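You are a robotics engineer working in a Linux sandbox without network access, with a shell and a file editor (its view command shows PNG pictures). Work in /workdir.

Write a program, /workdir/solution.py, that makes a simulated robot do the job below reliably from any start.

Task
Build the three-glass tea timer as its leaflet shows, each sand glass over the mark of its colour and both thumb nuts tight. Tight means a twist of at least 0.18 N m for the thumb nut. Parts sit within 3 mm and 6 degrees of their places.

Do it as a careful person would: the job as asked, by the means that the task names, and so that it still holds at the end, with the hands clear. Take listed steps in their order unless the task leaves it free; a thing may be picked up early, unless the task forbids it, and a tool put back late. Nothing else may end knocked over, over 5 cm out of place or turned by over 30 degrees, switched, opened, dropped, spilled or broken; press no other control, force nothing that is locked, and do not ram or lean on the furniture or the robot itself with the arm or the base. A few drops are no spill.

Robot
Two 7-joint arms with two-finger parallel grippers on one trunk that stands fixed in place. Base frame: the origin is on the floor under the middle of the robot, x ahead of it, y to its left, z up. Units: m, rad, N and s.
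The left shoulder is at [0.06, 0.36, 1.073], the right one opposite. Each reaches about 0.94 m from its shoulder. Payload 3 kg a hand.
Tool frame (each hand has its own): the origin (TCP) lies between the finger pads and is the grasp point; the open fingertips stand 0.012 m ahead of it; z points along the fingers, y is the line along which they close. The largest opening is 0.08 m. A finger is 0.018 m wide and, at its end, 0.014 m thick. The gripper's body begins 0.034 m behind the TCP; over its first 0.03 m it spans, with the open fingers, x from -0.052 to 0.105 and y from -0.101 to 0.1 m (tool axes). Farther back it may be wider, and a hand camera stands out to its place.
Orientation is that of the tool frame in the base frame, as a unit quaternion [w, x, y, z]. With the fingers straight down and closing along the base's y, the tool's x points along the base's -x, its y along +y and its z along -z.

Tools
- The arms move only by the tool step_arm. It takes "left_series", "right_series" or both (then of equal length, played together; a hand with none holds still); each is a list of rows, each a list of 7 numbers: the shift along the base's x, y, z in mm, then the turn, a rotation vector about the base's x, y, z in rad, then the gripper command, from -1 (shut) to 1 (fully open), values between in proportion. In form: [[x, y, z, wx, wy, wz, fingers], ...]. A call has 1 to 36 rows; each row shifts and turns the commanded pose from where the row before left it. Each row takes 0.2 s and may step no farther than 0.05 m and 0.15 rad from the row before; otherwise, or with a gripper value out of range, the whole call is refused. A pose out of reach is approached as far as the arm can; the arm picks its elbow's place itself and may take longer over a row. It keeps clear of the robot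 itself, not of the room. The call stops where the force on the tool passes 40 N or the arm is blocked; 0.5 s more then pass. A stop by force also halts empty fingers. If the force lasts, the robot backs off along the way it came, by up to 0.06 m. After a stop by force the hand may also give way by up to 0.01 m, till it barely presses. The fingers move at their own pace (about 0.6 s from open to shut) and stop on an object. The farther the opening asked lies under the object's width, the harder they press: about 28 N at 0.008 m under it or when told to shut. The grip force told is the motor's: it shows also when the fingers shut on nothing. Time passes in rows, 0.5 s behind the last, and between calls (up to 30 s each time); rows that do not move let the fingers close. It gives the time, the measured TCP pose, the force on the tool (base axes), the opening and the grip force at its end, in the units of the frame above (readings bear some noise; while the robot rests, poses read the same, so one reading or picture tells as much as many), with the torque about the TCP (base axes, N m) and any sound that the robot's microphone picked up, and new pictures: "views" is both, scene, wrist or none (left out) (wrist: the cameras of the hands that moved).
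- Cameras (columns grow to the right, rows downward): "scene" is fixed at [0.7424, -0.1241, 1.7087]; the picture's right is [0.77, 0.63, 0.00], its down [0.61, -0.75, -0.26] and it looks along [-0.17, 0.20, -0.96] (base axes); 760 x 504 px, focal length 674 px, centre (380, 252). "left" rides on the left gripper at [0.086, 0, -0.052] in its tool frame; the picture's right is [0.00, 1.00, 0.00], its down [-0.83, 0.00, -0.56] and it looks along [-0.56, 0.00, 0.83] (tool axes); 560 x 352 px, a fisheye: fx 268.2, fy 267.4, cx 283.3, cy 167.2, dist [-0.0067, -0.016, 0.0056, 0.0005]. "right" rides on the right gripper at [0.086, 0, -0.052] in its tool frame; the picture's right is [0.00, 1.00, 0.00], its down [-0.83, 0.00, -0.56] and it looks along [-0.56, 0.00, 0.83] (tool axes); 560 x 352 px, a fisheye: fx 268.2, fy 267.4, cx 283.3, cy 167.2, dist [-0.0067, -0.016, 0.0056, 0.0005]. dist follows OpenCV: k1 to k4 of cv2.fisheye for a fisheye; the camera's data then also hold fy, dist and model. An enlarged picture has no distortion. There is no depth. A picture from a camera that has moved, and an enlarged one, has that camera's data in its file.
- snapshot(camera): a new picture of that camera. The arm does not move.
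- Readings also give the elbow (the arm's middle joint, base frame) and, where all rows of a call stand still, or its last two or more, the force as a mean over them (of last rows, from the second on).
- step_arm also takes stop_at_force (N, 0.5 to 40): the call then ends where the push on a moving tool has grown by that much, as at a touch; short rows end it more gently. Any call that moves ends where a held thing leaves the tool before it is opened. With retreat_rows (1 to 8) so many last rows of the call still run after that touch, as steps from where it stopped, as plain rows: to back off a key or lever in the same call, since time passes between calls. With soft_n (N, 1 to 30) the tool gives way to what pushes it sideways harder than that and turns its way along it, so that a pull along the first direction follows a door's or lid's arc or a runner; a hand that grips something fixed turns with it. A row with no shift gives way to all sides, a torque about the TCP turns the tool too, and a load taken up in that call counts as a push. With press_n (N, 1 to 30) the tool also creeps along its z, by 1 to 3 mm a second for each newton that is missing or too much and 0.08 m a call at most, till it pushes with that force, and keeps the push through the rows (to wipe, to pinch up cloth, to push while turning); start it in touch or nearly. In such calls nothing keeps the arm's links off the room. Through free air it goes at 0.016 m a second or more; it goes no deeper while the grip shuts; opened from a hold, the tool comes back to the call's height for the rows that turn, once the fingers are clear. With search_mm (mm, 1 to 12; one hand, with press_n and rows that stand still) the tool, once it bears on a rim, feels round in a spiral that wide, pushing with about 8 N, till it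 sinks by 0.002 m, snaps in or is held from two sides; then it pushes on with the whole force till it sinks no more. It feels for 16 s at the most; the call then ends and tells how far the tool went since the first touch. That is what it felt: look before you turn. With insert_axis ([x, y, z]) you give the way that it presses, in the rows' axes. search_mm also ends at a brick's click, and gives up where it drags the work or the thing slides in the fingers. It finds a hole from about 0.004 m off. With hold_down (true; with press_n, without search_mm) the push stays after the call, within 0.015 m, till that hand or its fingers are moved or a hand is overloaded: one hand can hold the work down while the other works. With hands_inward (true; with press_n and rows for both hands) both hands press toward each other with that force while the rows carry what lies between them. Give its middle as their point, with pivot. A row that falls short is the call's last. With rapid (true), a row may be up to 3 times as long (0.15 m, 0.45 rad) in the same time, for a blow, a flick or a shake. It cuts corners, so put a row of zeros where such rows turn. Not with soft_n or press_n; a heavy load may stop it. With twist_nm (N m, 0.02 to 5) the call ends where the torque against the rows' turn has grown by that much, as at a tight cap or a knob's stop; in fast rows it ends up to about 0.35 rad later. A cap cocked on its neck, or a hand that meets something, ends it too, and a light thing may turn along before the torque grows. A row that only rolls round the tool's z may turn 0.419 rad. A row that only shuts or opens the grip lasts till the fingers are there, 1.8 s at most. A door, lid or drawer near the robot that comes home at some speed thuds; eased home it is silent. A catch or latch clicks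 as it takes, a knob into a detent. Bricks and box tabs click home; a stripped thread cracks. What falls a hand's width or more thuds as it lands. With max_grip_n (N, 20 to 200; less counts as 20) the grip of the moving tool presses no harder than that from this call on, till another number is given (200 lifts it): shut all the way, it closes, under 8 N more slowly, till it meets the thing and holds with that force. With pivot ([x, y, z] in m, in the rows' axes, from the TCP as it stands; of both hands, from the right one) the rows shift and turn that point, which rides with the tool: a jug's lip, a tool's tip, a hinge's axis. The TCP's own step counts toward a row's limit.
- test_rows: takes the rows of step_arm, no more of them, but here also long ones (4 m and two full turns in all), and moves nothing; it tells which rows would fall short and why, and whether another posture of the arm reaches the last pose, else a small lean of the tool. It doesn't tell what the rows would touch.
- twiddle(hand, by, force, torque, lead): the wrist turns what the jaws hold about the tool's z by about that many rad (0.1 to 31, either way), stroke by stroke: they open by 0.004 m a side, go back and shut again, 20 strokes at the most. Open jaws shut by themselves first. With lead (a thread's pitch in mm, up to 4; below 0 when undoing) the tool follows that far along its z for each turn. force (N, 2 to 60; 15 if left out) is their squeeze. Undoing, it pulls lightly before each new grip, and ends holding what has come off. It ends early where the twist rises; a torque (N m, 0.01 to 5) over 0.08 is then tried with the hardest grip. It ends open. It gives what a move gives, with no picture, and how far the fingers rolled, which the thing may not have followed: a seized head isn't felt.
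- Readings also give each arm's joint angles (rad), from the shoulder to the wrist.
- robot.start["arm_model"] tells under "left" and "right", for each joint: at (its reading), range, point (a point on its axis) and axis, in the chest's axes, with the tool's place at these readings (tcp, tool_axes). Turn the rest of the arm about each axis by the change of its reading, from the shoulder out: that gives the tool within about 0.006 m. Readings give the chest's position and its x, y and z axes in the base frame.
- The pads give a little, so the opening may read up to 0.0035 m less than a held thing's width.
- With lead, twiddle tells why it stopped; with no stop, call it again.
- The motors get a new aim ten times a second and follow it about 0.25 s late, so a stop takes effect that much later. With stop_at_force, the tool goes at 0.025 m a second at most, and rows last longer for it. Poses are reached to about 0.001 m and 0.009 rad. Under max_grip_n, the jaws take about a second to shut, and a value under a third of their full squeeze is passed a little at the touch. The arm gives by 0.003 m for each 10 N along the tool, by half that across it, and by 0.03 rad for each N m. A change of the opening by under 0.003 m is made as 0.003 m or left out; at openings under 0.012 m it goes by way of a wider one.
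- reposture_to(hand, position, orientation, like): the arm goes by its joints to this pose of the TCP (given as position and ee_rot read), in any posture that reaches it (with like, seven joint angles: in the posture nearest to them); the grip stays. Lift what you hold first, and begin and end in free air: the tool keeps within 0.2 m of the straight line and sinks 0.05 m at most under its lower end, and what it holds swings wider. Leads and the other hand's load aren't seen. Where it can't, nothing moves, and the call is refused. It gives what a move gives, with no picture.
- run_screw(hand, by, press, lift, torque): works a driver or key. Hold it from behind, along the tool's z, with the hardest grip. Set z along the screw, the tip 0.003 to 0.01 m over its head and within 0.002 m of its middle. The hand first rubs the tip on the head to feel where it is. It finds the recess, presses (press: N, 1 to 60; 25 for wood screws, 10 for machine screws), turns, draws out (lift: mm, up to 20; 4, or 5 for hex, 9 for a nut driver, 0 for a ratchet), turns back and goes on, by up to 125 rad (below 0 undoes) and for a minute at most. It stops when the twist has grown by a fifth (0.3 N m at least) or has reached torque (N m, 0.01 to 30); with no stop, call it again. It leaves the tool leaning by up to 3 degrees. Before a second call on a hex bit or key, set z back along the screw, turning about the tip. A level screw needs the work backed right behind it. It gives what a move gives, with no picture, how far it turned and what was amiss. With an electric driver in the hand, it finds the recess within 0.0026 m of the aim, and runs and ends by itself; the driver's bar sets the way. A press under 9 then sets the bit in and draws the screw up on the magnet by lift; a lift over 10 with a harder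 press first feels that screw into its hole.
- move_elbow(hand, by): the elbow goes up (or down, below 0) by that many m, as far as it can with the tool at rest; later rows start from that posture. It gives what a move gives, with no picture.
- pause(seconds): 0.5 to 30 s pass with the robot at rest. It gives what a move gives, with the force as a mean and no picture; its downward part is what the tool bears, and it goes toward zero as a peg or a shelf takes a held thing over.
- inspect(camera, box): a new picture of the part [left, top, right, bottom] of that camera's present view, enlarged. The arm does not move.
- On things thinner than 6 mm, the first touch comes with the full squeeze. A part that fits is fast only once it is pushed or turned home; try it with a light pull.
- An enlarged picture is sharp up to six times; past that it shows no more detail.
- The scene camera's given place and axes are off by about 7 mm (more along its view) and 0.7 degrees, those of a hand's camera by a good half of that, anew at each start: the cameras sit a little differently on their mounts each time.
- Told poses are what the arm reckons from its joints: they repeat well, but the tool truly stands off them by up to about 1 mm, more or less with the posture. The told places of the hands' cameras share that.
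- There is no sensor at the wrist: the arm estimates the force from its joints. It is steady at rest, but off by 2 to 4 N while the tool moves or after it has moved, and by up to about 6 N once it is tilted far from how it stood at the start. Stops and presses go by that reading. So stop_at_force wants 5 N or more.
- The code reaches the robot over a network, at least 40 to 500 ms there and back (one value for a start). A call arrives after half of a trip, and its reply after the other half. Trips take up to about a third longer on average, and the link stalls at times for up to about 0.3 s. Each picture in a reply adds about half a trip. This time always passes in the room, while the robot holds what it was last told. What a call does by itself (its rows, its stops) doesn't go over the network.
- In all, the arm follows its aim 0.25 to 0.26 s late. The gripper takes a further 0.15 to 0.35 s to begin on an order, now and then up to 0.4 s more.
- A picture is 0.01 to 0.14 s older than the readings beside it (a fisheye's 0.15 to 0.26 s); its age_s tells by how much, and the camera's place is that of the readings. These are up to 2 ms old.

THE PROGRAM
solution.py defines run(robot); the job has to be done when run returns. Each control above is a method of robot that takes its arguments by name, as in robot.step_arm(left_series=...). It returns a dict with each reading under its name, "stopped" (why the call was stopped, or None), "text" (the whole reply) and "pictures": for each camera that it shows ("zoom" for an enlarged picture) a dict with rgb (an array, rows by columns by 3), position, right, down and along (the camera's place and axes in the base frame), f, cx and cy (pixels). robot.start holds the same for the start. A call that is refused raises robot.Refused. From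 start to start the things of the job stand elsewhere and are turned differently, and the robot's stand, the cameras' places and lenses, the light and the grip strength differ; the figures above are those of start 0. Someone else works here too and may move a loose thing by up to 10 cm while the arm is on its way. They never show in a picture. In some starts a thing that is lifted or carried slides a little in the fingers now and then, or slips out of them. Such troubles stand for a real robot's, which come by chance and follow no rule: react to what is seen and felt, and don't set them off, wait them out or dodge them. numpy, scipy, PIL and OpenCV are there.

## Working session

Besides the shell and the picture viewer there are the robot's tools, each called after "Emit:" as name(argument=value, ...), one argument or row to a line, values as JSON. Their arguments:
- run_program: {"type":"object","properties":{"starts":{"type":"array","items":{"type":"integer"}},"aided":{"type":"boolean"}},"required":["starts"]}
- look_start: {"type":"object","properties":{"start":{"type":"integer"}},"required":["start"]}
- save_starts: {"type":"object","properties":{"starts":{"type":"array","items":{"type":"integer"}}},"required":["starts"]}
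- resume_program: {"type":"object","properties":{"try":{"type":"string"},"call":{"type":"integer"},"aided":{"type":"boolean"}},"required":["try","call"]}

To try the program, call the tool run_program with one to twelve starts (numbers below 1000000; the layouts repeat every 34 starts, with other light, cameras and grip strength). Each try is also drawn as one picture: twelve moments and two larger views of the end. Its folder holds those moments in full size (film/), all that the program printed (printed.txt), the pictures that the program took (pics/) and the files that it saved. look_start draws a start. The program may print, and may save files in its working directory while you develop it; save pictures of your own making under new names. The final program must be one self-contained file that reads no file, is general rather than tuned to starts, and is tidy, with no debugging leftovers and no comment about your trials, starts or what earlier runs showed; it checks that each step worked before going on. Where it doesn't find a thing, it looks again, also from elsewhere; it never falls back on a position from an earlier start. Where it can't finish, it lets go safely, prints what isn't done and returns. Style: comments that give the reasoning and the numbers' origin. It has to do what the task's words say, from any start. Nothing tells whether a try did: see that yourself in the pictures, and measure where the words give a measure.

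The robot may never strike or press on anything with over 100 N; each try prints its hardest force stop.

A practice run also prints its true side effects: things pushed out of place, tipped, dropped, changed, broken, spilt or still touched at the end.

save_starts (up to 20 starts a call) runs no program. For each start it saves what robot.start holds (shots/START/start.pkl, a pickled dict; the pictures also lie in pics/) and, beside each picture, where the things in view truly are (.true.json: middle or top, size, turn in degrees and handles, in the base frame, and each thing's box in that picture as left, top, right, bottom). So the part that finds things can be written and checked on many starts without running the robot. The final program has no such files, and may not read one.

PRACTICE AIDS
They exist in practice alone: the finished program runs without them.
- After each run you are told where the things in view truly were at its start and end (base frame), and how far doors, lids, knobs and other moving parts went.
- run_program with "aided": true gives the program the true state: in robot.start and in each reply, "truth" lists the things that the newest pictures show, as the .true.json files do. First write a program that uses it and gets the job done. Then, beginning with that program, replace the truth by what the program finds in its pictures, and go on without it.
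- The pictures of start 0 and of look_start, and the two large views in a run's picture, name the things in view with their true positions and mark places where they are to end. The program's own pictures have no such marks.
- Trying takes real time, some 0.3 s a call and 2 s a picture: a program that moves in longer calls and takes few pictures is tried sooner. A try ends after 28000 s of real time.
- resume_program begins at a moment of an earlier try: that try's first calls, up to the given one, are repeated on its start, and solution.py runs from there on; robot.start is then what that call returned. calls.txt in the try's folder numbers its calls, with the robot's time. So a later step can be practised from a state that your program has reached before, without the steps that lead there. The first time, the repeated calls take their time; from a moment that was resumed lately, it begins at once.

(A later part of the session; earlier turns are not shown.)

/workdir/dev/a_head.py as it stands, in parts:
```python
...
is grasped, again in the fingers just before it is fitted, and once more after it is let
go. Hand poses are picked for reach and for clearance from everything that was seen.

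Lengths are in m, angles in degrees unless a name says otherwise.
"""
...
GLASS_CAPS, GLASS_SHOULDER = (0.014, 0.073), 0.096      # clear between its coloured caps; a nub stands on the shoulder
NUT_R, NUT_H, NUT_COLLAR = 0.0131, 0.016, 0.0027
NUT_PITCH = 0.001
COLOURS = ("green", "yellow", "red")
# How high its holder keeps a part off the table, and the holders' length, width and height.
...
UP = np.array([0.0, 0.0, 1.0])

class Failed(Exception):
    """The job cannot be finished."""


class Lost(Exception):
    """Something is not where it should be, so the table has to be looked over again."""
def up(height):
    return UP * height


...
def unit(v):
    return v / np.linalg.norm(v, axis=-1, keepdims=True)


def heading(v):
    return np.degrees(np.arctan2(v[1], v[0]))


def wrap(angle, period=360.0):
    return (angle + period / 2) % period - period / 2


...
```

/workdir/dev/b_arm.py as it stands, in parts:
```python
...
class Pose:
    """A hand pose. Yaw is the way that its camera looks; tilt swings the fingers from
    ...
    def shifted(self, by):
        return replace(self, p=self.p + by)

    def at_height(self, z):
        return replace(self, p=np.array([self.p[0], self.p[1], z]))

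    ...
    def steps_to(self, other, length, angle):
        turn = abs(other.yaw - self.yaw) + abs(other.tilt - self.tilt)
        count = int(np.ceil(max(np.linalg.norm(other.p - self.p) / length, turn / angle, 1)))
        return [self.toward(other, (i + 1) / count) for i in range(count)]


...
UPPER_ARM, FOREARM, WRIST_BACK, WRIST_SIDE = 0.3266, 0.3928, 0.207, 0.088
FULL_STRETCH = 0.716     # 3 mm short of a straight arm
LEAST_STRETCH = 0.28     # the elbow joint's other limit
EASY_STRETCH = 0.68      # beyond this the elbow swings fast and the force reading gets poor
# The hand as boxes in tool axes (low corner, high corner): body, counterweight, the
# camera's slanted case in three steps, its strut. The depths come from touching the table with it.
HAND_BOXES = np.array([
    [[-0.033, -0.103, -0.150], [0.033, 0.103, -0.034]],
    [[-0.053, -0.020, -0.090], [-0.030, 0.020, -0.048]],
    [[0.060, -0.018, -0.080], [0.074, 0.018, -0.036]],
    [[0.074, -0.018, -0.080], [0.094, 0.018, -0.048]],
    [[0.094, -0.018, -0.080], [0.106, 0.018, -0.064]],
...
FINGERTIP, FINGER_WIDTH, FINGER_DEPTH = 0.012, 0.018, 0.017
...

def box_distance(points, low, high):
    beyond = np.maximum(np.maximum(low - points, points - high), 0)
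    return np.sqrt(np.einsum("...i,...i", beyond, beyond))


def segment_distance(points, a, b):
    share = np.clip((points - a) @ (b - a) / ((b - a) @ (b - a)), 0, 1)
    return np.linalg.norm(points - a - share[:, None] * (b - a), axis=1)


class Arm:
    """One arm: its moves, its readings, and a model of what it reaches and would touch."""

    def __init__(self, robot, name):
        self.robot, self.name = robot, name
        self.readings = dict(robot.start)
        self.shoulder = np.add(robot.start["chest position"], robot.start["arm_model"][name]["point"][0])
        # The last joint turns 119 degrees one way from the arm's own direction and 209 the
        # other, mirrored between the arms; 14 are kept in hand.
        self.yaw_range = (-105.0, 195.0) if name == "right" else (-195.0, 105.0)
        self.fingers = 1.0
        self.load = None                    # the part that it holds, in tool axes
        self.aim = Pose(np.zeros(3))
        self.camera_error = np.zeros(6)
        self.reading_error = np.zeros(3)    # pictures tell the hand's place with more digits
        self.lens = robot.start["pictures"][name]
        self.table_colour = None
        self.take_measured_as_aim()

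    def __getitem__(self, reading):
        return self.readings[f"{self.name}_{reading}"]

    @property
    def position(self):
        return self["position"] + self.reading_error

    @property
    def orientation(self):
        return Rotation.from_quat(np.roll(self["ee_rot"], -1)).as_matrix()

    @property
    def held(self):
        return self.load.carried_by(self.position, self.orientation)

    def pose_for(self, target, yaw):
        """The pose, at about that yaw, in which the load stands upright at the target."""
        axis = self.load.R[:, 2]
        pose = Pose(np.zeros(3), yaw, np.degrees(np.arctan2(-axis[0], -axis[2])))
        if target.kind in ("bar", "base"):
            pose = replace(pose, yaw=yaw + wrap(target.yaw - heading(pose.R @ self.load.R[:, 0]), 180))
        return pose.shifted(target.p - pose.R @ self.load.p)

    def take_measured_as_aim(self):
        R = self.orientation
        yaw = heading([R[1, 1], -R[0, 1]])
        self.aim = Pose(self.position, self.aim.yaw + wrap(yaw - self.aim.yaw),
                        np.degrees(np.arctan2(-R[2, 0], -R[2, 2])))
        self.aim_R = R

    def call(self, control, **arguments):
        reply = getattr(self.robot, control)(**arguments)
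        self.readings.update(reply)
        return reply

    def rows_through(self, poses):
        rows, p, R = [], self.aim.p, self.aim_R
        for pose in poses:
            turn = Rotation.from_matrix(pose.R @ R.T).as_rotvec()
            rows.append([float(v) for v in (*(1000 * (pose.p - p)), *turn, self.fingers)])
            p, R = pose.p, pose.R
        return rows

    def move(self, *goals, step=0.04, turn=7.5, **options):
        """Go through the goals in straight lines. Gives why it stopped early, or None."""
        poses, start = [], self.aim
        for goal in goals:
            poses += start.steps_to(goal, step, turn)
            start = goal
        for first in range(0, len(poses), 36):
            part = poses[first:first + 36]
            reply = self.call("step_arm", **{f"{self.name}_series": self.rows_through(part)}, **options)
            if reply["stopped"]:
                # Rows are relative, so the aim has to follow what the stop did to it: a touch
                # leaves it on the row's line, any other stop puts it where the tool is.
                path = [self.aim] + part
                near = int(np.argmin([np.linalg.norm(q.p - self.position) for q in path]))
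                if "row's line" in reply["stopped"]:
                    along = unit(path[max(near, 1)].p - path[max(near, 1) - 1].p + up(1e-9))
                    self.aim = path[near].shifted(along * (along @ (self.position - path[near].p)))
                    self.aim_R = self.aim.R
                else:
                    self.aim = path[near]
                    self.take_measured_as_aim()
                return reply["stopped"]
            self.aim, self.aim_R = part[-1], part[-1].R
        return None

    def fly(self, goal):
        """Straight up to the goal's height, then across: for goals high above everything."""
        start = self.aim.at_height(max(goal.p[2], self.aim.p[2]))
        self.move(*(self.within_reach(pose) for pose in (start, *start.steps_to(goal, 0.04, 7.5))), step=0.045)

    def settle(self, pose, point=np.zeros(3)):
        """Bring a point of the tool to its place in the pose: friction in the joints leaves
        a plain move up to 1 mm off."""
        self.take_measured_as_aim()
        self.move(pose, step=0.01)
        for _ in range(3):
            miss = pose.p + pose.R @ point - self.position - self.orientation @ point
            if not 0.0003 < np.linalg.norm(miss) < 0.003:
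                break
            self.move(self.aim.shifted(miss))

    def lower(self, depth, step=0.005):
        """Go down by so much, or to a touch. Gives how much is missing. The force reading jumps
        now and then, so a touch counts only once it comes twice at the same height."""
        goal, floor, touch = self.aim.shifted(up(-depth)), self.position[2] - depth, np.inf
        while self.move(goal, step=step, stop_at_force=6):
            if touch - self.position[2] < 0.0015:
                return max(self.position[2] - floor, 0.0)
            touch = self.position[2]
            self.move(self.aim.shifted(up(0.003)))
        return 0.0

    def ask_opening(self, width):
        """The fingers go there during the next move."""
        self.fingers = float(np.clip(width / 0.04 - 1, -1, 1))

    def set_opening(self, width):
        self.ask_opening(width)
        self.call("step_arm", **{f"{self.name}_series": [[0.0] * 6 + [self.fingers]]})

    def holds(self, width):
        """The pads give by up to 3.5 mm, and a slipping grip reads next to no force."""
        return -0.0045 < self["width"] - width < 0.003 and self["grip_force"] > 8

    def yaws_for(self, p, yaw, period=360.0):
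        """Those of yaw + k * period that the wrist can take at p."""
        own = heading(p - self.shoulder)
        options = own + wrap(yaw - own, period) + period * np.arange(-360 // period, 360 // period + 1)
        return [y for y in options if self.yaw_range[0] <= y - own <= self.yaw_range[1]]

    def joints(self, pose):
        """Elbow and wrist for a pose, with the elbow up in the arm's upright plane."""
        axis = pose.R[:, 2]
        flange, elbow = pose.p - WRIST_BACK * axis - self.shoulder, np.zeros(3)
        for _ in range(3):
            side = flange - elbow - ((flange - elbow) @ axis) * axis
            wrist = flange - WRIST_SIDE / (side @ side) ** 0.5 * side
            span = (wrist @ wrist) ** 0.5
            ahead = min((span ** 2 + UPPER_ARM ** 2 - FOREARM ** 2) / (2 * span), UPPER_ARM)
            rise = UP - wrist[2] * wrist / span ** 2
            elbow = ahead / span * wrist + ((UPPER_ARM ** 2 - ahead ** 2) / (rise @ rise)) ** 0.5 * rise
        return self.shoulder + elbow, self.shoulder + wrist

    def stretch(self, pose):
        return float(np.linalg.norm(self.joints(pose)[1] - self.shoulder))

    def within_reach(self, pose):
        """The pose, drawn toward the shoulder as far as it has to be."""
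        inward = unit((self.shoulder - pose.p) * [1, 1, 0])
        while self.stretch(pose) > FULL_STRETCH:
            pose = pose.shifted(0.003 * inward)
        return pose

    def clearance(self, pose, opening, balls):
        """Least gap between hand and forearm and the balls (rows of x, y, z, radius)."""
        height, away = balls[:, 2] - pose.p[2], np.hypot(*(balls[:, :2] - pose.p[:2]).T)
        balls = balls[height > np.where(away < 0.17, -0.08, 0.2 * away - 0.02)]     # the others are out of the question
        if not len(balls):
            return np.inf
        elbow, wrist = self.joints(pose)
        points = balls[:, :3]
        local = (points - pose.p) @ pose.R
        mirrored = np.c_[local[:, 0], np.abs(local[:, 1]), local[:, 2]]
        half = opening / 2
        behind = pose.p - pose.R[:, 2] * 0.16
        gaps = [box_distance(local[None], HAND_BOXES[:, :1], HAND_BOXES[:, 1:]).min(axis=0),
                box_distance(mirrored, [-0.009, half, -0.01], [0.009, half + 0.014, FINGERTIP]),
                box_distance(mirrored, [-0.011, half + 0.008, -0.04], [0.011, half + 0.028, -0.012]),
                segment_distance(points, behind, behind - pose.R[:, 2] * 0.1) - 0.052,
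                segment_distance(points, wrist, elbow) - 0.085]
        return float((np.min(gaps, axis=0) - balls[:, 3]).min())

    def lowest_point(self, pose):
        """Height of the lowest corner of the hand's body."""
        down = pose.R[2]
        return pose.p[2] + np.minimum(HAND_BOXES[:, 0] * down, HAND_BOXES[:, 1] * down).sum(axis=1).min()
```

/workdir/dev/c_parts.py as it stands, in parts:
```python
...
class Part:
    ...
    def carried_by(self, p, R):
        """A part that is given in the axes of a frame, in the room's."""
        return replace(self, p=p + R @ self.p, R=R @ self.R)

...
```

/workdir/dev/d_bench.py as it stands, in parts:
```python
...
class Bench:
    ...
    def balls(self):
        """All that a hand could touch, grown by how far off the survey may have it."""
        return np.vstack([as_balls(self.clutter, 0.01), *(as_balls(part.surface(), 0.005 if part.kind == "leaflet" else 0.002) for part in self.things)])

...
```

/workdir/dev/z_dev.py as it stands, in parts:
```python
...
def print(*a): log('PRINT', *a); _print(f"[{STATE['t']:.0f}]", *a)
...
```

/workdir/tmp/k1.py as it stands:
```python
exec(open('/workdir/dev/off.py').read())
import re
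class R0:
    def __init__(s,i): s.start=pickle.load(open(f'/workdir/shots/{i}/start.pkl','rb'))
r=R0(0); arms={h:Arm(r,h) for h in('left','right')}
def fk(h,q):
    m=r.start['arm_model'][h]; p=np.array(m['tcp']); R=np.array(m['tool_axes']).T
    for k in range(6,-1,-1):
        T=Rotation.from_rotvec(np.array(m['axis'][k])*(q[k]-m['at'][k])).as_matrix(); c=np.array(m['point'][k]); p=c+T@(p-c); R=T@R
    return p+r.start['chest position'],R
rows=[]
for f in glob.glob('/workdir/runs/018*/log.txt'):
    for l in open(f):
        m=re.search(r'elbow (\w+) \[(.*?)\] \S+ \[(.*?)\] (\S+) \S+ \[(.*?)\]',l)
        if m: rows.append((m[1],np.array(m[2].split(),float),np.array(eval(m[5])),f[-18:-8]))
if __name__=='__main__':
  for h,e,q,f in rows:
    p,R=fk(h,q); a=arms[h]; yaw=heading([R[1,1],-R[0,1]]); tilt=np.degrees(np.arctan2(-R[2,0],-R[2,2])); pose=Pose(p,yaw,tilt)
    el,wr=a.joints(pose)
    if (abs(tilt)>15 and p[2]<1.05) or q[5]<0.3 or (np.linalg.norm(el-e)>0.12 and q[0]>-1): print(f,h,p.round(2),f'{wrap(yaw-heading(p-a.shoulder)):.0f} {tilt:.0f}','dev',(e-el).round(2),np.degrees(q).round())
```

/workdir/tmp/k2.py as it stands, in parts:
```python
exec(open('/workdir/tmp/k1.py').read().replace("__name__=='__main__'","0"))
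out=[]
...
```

View /workdir/tmp/m.png

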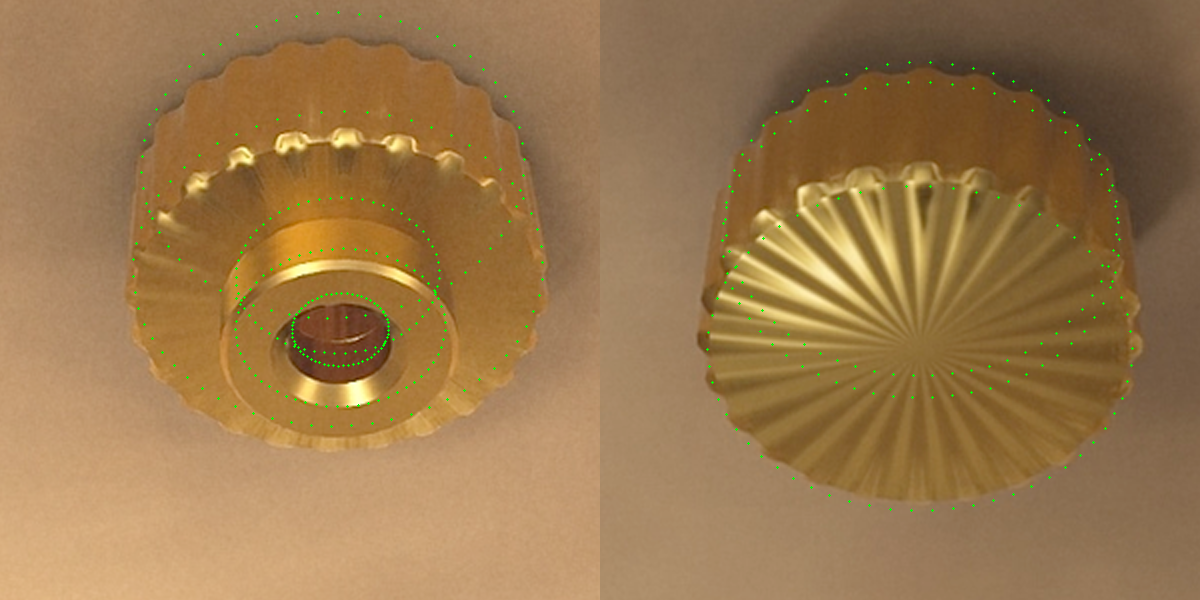

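```bash
cd /workdir && mkdir -p old && cp -r dev old/dev_ctx3 && python3 - <<'E'
import re
a=open('dev/a_head.py').read()
a=a.replace('''class Failed(Exception):
    """The job cannot be finished."""


''','')
a=a.replace('''NUT_R, NUT_H, NUT_COLLAR = 0.0131, 0.016, 0.0027
NUT_PITCH = 0.001
''','''NUT_R, NUT_H, NUT_PITCH = 0.0131, 0.016, 0.001
COLLAR_R, COLLAR_H = 0.007, 0.003       # under the nut, round its blind bore
''')
a=a.replace('''go. Hand poses are picked for reach and for clearance from everything that was seen.
''','''go. Hand poses are picked for reach and for clearance from everything that was seen.
When anything is amiss, the table is surveyed anew, and what has fallen is stood up again.
''')
open('dev/a_head.py','w').write(a)

b=open('dev/b_arm.py').read()
b=b.replace('''EASY_STRETCH = 0.68      # beyond this the elbow swings fast and the force reading gets poor
''','''EASY_STRETCH = 0.68      # beyond this the elbow swings fast and the force reading gets poor
ELBOW_OUT = 0.06         # past the shoulder, sideways: no camera watches there, and a wall may be near
''')
b=b.replace('''def box_distance(''','''def finger_reach(tilt):
    """How far the fingertips' lowest corner lies under the TCP."""
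    return FINGERTIP * np.cos(np.radians(tilt)) + FINGER_WIDTH / 2 * abs(np.sin(np.radians(tilt)))


def box_distance(''')
i=b.index('class Arm:')
b=b[:i]+'''class Arm:
    """One arm: its moves, its readings, and a model of what it reaches and would touch."""

    def __init__(self, robot, name):
        self.robot, self.name = robot, name
        self.readings = dict(robot.start)
        self.shoulder = np.add(robot.start["chest position"], robot.start["arm_model"][name]["point"][0])
        self.side = 1 if name == "left" else -1
        # The last joint turns 119 degrees one way from the arm's own direction and 209 the
        # other, mirrored between the arms; 14 are kept in hand.
        self.roll_range = sorted((105.0 * self.side, -195.0 * self.side))
        self.easy_joints = self["joint angles"]
        self.fingers = 1.0
        self.load = None                    # the part that it holds, in tool axes
        self.aim = Pose(np.zeros(3))
        self.camera_error = np.zeros(6)
        self.reading_error = np.zeros(3)    # pictures tell the hand's place with more digits
        self.lens = robot.start["pictures"][name]
        self.table_colour = None
        self.take_measured_as_aim()

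    # ------------------------------------------------------------------------ readings
    def __getitem__(self, reading):
        return self.readings[f"{self.name}_{reading}"]

    @property
    def position(self):
        return self["position"] + self.reading_error

    @property
    def orientation(self):
        return Rotation.from_quat(np.roll(self["ee_rot"], -1)).as_matrix()

    @property
    def held(self):
        return self.load.carried_by(self.position, self.orientation)

    def holds(self, width):
        """The pads give by up to 3.5 mm, and a slipping grip reads next to no force."""
        return -0.0045 < self["width"] - width < 0.003 and self["grip_force"] > 8

    def is_at(self, pose):
        """Within a few times what a plain move is told to miss by."""
        turn = Rotation.from_matrix(pose.R @ self.orientation.T).magnitude()
        return np.linalg.norm(self.position - pose.p) < 0.005 and turn < 0.04

    # ------------------------------------------------------------------------ moves
    def call(self, control, **arguments):
        reply = getattr(self.robot, control)(**arguments)
        self.readings.update(reply)
        return reply

    def take_measured_as_aim(self):
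        R = self.orientation
        yaw = heading([R[1, 1], -R[0, 1]])
        self.aim = Pose(self.position, self.aim.yaw + wrap(yaw - self.aim.yaw),
                        np.degrees(np.arctan2(-R[2, 0], -R[2, 2])))
        self.aim_R = R

    def rows_through(self, poses, most):
        """The rows, and the orientation that they end in. What a row may not turn is left to the next."""
        rows, p, R = [], self.aim.p, self.aim_R
        for pose in poses:
            turn = Rotation.from_matrix(pose.R @ R.T).as_rotvec()
            turn *= min(np.radians(most) / (np.linalg.norm(turn) + 1e-9), 1)
            rows.append([float(v) for v in (*(1000 * (pose.p - p)), *turn, self.fingers)])
            p, R = pose.p, Rotation.from_rotvec(turn).as_matrix() @ R
        return rows, R

    def move(self, *goals, step=0.04, turn=7.5, **options):
        """Go through the goals in straight lines. Gives why it stopped early, or None."""
        poses, start = [], self.aim
        for goal in goals:
            poses += start.steps_to(goal, step, turn)
            start = goal
        for first in range(0, len(poses), 36):
            part = poses[first:first + 36]
            rows, R = self.rows_through(part, max(turn, 8.5))
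            reply = self.call("step_arm", **{f"{self.name}_series": rows}, **options)
            if reply["stopped"]:
                self.follow_stop([self.aim, *part], touch="row's line" in reply["stopped"])
                return reply["stopped"]
            self.aim, self.aim_R = part[-1], R
            if "out of reach" in reply["text"] and not self.is_at(self.aim):
                self.take_measured_as_aim()
                return "out of reach"
        return None

    def follow_stop(self, path, touch):
        """Rows are relative, so the aim has to follow what a stop did to it: a touch leaves it
        on the row's line, any other stop puts it where the tool is."""
        near = int(np.argmin([np.linalg.norm(pose.p - self.position) for pose in path]))
        self.aim, self.aim_R = path[near], path[near].R
        if touch:
            along = unit(path[max(near, 1)].p - path[max(near, 1) - 1].p + up(1e-9))
            self.aim = self.aim.shifted(along * (along @ (self.position - self.aim.p)))
        else:
            self.take_measured_as_aim()

    def fly(self, goal):
        """Straight up to the goal's height, then across: for goals high above everything."""
        start = self.aim.at_height(max(goal.p[2], self.aim.p[2]))
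        way = [*self.aim.steps_to(start, 0.04, 7.5), *start.steps_to(goal, 0.04, 7.5)]
        return self.move(*map(self.within_reach, way), step=0.045)

    def unwind(self, pose):
        """Go to the pose by the joints and take the posture of the start again: left to itself, the elbow drifts."""
        quaternion = np.roll(Rotation.from_matrix(pose.R).as_quat(), 1)
        self.call("reposture_to", hand=self.name, position=pose.p.tolist(), orientation=quaternion.tolist(), like=self.easy_joints)
        self.aim = pose
        self.take_measured_as_aim()

    def settle(self, pose, point=np.zeros(3)):
        """Bring a point of the tool to its place in the pose: friction in the joints leaves
        a plain move up to 1 mm off."""
        self.take_measured_as_aim()
        self.move(pose, step=0.01)
        for _ in range(3):
            miss = pose.p + pose.R @ point - self.position - self.orientation @ point
            if not 0.0003 < np.linalg.norm(miss) < 0.003:
                break
            self.move(self.aim.shifted(miss))

    def lower(self, depth, step=0.005):
        """Go down by so much, or to a touch. Gives how much is missing. The force reading jumps
        now and then, so a touch counts only once it comes twice at the same height."""
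        goal, floor, touch = self.aim.shifted(up(-depth)), self.position[2] - depth, np.inf
        while self.move(goal, step=step, stop_at_force=6):
            if touch - self.position[2] < 0.0015:
                return max(self.position[2] - floor, 0.0)
            touch = self.position[2]
            self.move(self.aim.shifted(up(0.003)))
        return 0.0

    def ask_opening(self, width):
        """The fingers go there during the next move."""
        self.fingers = float(np.clip(width / 0.04 - 1, -1, 1))

    def set_opening(self, width):
        self.ask_opening(width)
        self.call("step_arm", **{f"{self.name}_series": [[0.0] * 6 + [self.fingers]]})

    # ------------------------------------------------------------------------ the model
    def own_yaw(self, p):
        """The yaw that looks straight out from the shoulder."""
        return heading(p - self.shoulder)

    def yaws_for(self, p, yaw, period):
        """Those of yaw + k * period that the wrist can take at p, the least roll first."""
        rolls = wrap(yaw - self.own_yaw(p), period) + period * np.arange(-360 // period, 360 // period + 1)
        return [self.own_yaw(p) + roll for roll in sorted(rolls, key=abs) if self.roll_range[0] <= roll <= self.roll_range[1]]

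    def joints(self, pose):
        """Elbow and wrist for a pose, with the elbow up in the arm's upright plane."""
        axis = pose.R[:, 2]
        flange = pose.p - WRIST_BACK * axis - self.shoulder
        forearm = flange
        for _ in range(3):
            side = forearm - (forearm @ axis) * axis
            wrist = flange - WRIST_SIDE / (side @ side) ** 0.5 * side
            span = (wrist @ wrist) ** 0.5
            ahead = np.clip((span ** 2 + UPPER_ARM ** 2 - FOREARM ** 2) / (2 * span), -UPPER_ARM, UPPER_ARM)
            rise = UP - wrist[2] * wrist / span ** 2
            elbow = ahead / span * wrist + ((UPPER_ARM ** 2 - ahead ** 2) / (rise @ rise)) ** 0.5 * rise
            forearm = wrist - elbow
        return self.shoulder + elbow, self.shoulder + wrist

    def stretch(self, pose):
        return float(np.linalg.norm(self.joints(pose)[1] - self.shoulder))

    def elbow_fits(self, pose):
        """The arm helps a roll toward the wrist's long side by swinging its elbow out, by up to 0.27 of that roll."""
        elbow, wrist = np.subtract(self.joints(pose), self.shoulder)
        swing = -self.side * 0.27 * max(self.side * (self.own_yaw(pose.p) - pose.yaw), 0)
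        return self.side * Rotation.from_rotvec(np.radians(swing) * unit(wrist)).apply(elbow)[1] < ELBOW_OUT

    def wrist_fits(self, pose):
        """A tilt must not bring the hand in line with the forearm, where the wrist would whirl
        round, nor take the last joint to its end."""
        if abs(pose.tilt) < 4:
            return True
        elbow, wrist = self.joints(pose)
        axis, left = pose.R[:, 2], unit(np.cross(UP, wrist - self.shoulder))
        bend = axis @ np.cross(left, unit(wrist - elbow)) + 0.4 * abs(axis @ left)
        across, ahead, _ = (pose.p - wrist) @ pose.R[:, [1, 0, 2]] * [-1, -1, 1]
        roll = pose.yaw - self.own_yaw(pose.p)
        roll += wrap(heading([ahead, across]) - roll)
        return bend > 0.4 and self.roll_range[0] - 5 < roll < self.roll_range[1] + 5

    def within_reach(self, pose):
        """The pose, drawn toward the shoulder, or away from it, and righted, as far as it has to be."""
        outward = unit((pose.p - self.shoulder) * [1, 1, 0])
        while not self.wrist_fits(pose):
            pose = replace(pose, tilt=0.9 * pose.tilt)
        while self.stretch(pose) > FULL_STRETCH:
            pose = pose.shifted(-0.003 * outward)
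        while self.stretch(pose) < 0.5 and not self.elbow_fits(pose):
            pose = pose.shifted(0.005 * outward)
        return pose

    def clearance(self, pose, opening, balls):
        """Least gap between hand and forearm and the balls (rows of x, y, z, radius)."""
        height, away = balls[:, 2] - pose.p[2], np.hypot(*(balls[:, :2] - pose.p[:2]).T)
        in_question = height > (np.where(away < 0.17, -0.08, 0.2 * away - 0.02) if abs(pose.tilt) < 50 else -0.13)
        if not in_question.any():
            return np.inf
        elbow, wrist = self.joints(pose)
        points = balls[in_question, :3]
        local = (points - pose.p) @ pose.R
        mirrored = np.c_[local[:, 0], np.abs(local[:, 1]), local[:, 2]]
        half = opening / 2
        behind = pose.p - pose.R[:, 2] * 0.16
        gaps = [box_distance(local[None], HAND_BOXES[:, :1], HAND_BOXES[:, 1:]).min(axis=0),
                box_distance(mirrored, [-0.009, half, -0.01], [0.009, half + 0.014, FINGERTIP]),
                box_distance(mirrored, [-0.011, half + 0.008, -0.04], [0.011, half + 0.028, -0.012]),
                segment_distance(points, behind, behind - pose.R[:, 2] * 0.1) - 0.052,
                segment_distance(points, wrist, elbow) - 0.085]
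        return float((np.min(gaps, axis=0) - balls[in_question, 3]).min())

    def lowest_point(self, pose):
        """Height of the lowest corner of the hand's body, or of the wrist's underside."""
        down = pose.R[2]
        body = np.minimum(HAND_BOXES[:, 0] * down, HAND_BOXES[:, 1] * down).sum(axis=1).min()
        return pose.p[2] + min(body, -WRIST_BACK * down[2] - 0.085)
'''
open('dev/b_arm.py','w').write(b)
E
cat > tmp/k3.py <<'E'
exec(open('/workdir/tmp/k1.py').read().replace("__name__=='__main__'","0"))
seen=set()
for h,e,q,f in rows:
    p,R=fk(h,q); a=arms[h]; yaw=heading([R[1,1],-R[0,1]]); tilt=np.degrees(np.arctan2(-R[2,0],-R[2,2]))
    own=a.own_yaw(p); yaw=own+a.side*np.degrees(q[6])+wrap(yaw-own-a.side*np.degrees(q[6])); pose=Pose(p,yaw,tilt)
    elbow,wrist=a.joints(pose)
    axis, left = pose.R[:, 2], unit(np.cross(UP, wrist - a.shoulder))
    bend = axis @ np.cross(left, unit(wrist - elbow)) + 0.4 * abs(axis @ left)
    across, ahead, _ = (pose.p - wrist) @ pose.R[:, [1, 0, 2]] * [-1, -1, 1]
    k=(round(yaw-own,-1),round(tilt,-1),h)
    if abs(tilt)>11 and p[2]<1.05 and k not in seen: seen.add(k); print(h,p.round(2),f'roll {yaw-own:.0f} tilt {tilt:.0f} bend {bend:.2f} model {heading([ahead,across]):.0f} true {a.side*np.degrees(q[6]):.0f}',np.degrees(q[[0,2,4,5]]).round(),a.wrist_fits(pose),a.elbow_fits(pose),round(e[1],2))
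E
python3 tmp/k3.py
```

```text
left [0.84 0.06 0.87] roll 0 tilt 20 bend 0.79 model 1 true 3 [19.  4. -5. 40.] True True 0.25
left [0.67 0.1  0.95] roll -15 tilt 20 bend 0.63 model -22 true -17 [ 9. 14.  1. 24.] True True 0.31
left [0.79 0.05 0.88] roll -0 tilt 12 bend 0.84 model -0 true -4 [28. -7.  8. 45.] True True 0.23
left [0.3  0.06 0.75] roll -151 tilt -20 bend -0.14 model -113 true -38 [  29.   14. -124.   14.] False True 0.25
left [0.69 0.02 1.03] roll -174 tilt -20 bend 0.78 model -172 true -172 [33. -5. -1. 38.] True True 0.26
left [ 0.36 -0.29  0.73] roll -158 tilt -20 bend 0.45 model -144 true -144 [ 72.  -7. -12.  12.] True True 0.07
left [ 0.49 -0.17  1.02] roll -172 tilt -27 bend 0.59 model -167 true -158 [ 61. -10. -18.  25.] True True 0.22
right [0.37 0.04 0.85] roll -73 tilt -12 bend 0.78 model -60 true -41 [-89. 140.  40.  42.] True True -0.18
right [ 0.81 -0.05  0.87] roll -23 tilt 20 bend 0.80 model -29 true -4 [-125.  129.   50.   47.] True True -0.14
right [0.72 0.01 0.96] roll -0 tilt 20 bend 0.71 model -0 true 26 [-112.  131.   50.   44.] True True -0.13
right [ 0.88 -0.07  0.88] roll 180 tilt -38 bend 0.46 model -180 true 204 [-143.  154.   45.   21.] True True -0.2
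right [0.62 0.08 0.96] roll 75 tilt -38 bend 1.05 model 63 true 86 [-94. 106.  30.  83.] True True -0.06
right [ 0.61 -0.04  0.89] roll 50 tilt 50 bend 0.41 model 111 true 129 [ 9. 16. 82. 34.] True True -0.3
left [0.43 0.14 0.85] roll 44 tilt 28 bend 0.24 model 93 true 77 [-69. 107. -20.  -6.] False True 0.18
left [0.48 0.03 0.88] roll 60 tilt 20 bend 0.64 model 85 true 69 [-84. 127.  -2.  21.] True True 0.19
left [0.62 0.09 0.96] roll -75 tilt 20 bend 0.93 model -91 true -107 [-121.  139.   43.   56.] True True 0.23
right [ 0.76 -0.1   0.88] roll -0 tilt 12 bend 0.75 model -0 true 25 [-124.  134.   49.   47.] True True -0.16
left [0.42 0.12 0.85] roll 16 tilt -12 bend 0.79 model 13 true -19 [-72. 109.  49.  54.] True True 0.14
right [0.68 0.05 0.89] roll 106 tilt 35 bend 1.06 model 117 true 119 [19. 12. 22. 81.] True True -0.24
right [0.68 0.05 0.87] roll 106 tilt 35 bend 1.06 model 118 true 120 [19. 12. 21. 80.] True True -0.24
```

```bash
cd /workdir; ls; wc -l dev/*.py; cat build.sh; cat dev/a_head.py
```

```text
__pycache__
build.sh
dev
last.sh
mont.py
old
pics
runs
shots
solution.py
start0
tab.py
tab2.py
tmp
    69 dev/a_head.py
   295 dev/b_arm.py
   151 dev/c_parts.py
   103 dev/d_bench.py
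    26 dev/e1.py
    25 dev/e2.py
    50 dev/e3.py
    10 dev/e4.py
    40 dev/e5.py
   302 dev/e_see.py
   172 dev/f_find.py
   202 dev/g_plan.py
   400 dev/h_job.py
    59 dev/lib0.py
    62 dev/off.py
    75 dev/t1.py
    98 dev/t2.py
    40 dev/t3.py
     7 dev/truthlib.py
    34 dev/x1.py
    95 dev/x2.py
    98 dev/z_dev.py
  2413 total
#!/bin/bash
cd /workdir/dev; cat a_head.py b_arm.py c_parts.py d_bench.py e_see.py f_find.py g_plan.py h_job.py > ../solution.py
[ "$1" = final ] || cat z_dev.py >> ../solution.py
python3 -m py_compile ../solution.py && wc -l ../solution.py
"""Builds the three-glass tea timer: pillars, sand glasses, top bar, thumb nuts.

Only the hand cameras are used. A survey from above finds the parts roughly; each hand
then calibrates its camera on the timer's base. Every part is measured closely before it
is grasped, again in the fingers just before it is fitted, and once more after it is let
go. Hand poses are picked for reach and for clearance from everything that was seen.
When anything is amiss, the table is surveyed anew, and what has fallen is stood up again.

Lengths are in m, angles in degrees unless a name says otherwise.
"""
import functools
import itertools
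from dataclasses import dataclass, field, replace

import cv2
import numpy as np
from scipy.spatial import ConvexHull, cKDTree
from scipy.spatial.transform import Rotation

# ---------------------------------------------------------------------------- the kit
# Sizes measured on the parts in enlarged pictures. Heights count from a part's underside.
BASE_SIZE, BAR_SIZE, WOOD_CHAMFER = (0.160, 0.054, 0.018), (0.160, 0.040, 0.010), 0.0009
ROD_X, ROD_R, ROD_TOP, THREAD_LENGTH = 0.064, 0.003, 0.126, 0.010
POCKET_X, POCKET_R, POCKET_FLOOR = 0.032, 0.014, 0.011
BAR_HOLES = [(-ROD_X, 0.0036), (-POCKET_X, 0.0065), (0.0, 0.0065), (POCKET_X, 0.0065), (ROD_X, 0.0036)]
PILLAR_R, PILLAR_H, BORE_R = 0.00745, 0.090, 0.0035
GLASS_R, GLASS_H, NUB_R = 0.012, 0.105, 0.005
GLASS_CAPS, GLASS_SHOULDER = (0.014, 0.073), 0.096      # clear between its coloured caps; a nub stands on the shoulder
NUT_R, NUT_H, NUT_PITCH = 0.0131, 0.016, 0.001
COLLAR_R, COLLAR_H = 0.007, 0.003       # under the nut, round its blind bore
COLOURS = ("green", "yellow", "red")
# How high its holder keeps a part off the table, and the holders' length, width and height.
HOLDER_LIFT = {"pillar": 0.012, "glass": 0.005, "bar": 0.016, "nut": 0.0, "base": 0.0}
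HOLDER_SIZE = {"pillar": (0.12, 0.05, 0.012), "glass": (0.18, 0.05, 0.016), "bar": (0.11, 0.05, 0.016)}
PEG_X, PEG_TOP = 0.035, 0.034
# The leaflet's face: width, and how far back and up its top edge lies from its foot.
LEAFLET = (0.42, 0.14, 0.265)

UP = np.array([0.0, 0.0, 1.0])


class Lost(Exception):
    """Something is not where it should be, so the table has to be looked over again."""


def up(height):
    return UP * height


def turn_z(yaw):
    c, s = np.cos(np.radians(yaw)), np.sin(np.radians(yaw))
    return np.array([[c, -s, 0.0], [s, c, 0.0], [0.0, 0.0, 1.0]])


def unit(v):
    return v / np.linalg.norm(v, axis=-1, keepdims=True)


def heading(v):
    return np.degrees(np.arctan2(v[1], v[0]))


def wrap(angle, period=360.0):
    return (angle + period / 2) % period - period / 2


def flat_distance(a, b):
    return float(np.hypot(*(np.asarray(a)[:2] - np.asarray(b)[:2])))
```

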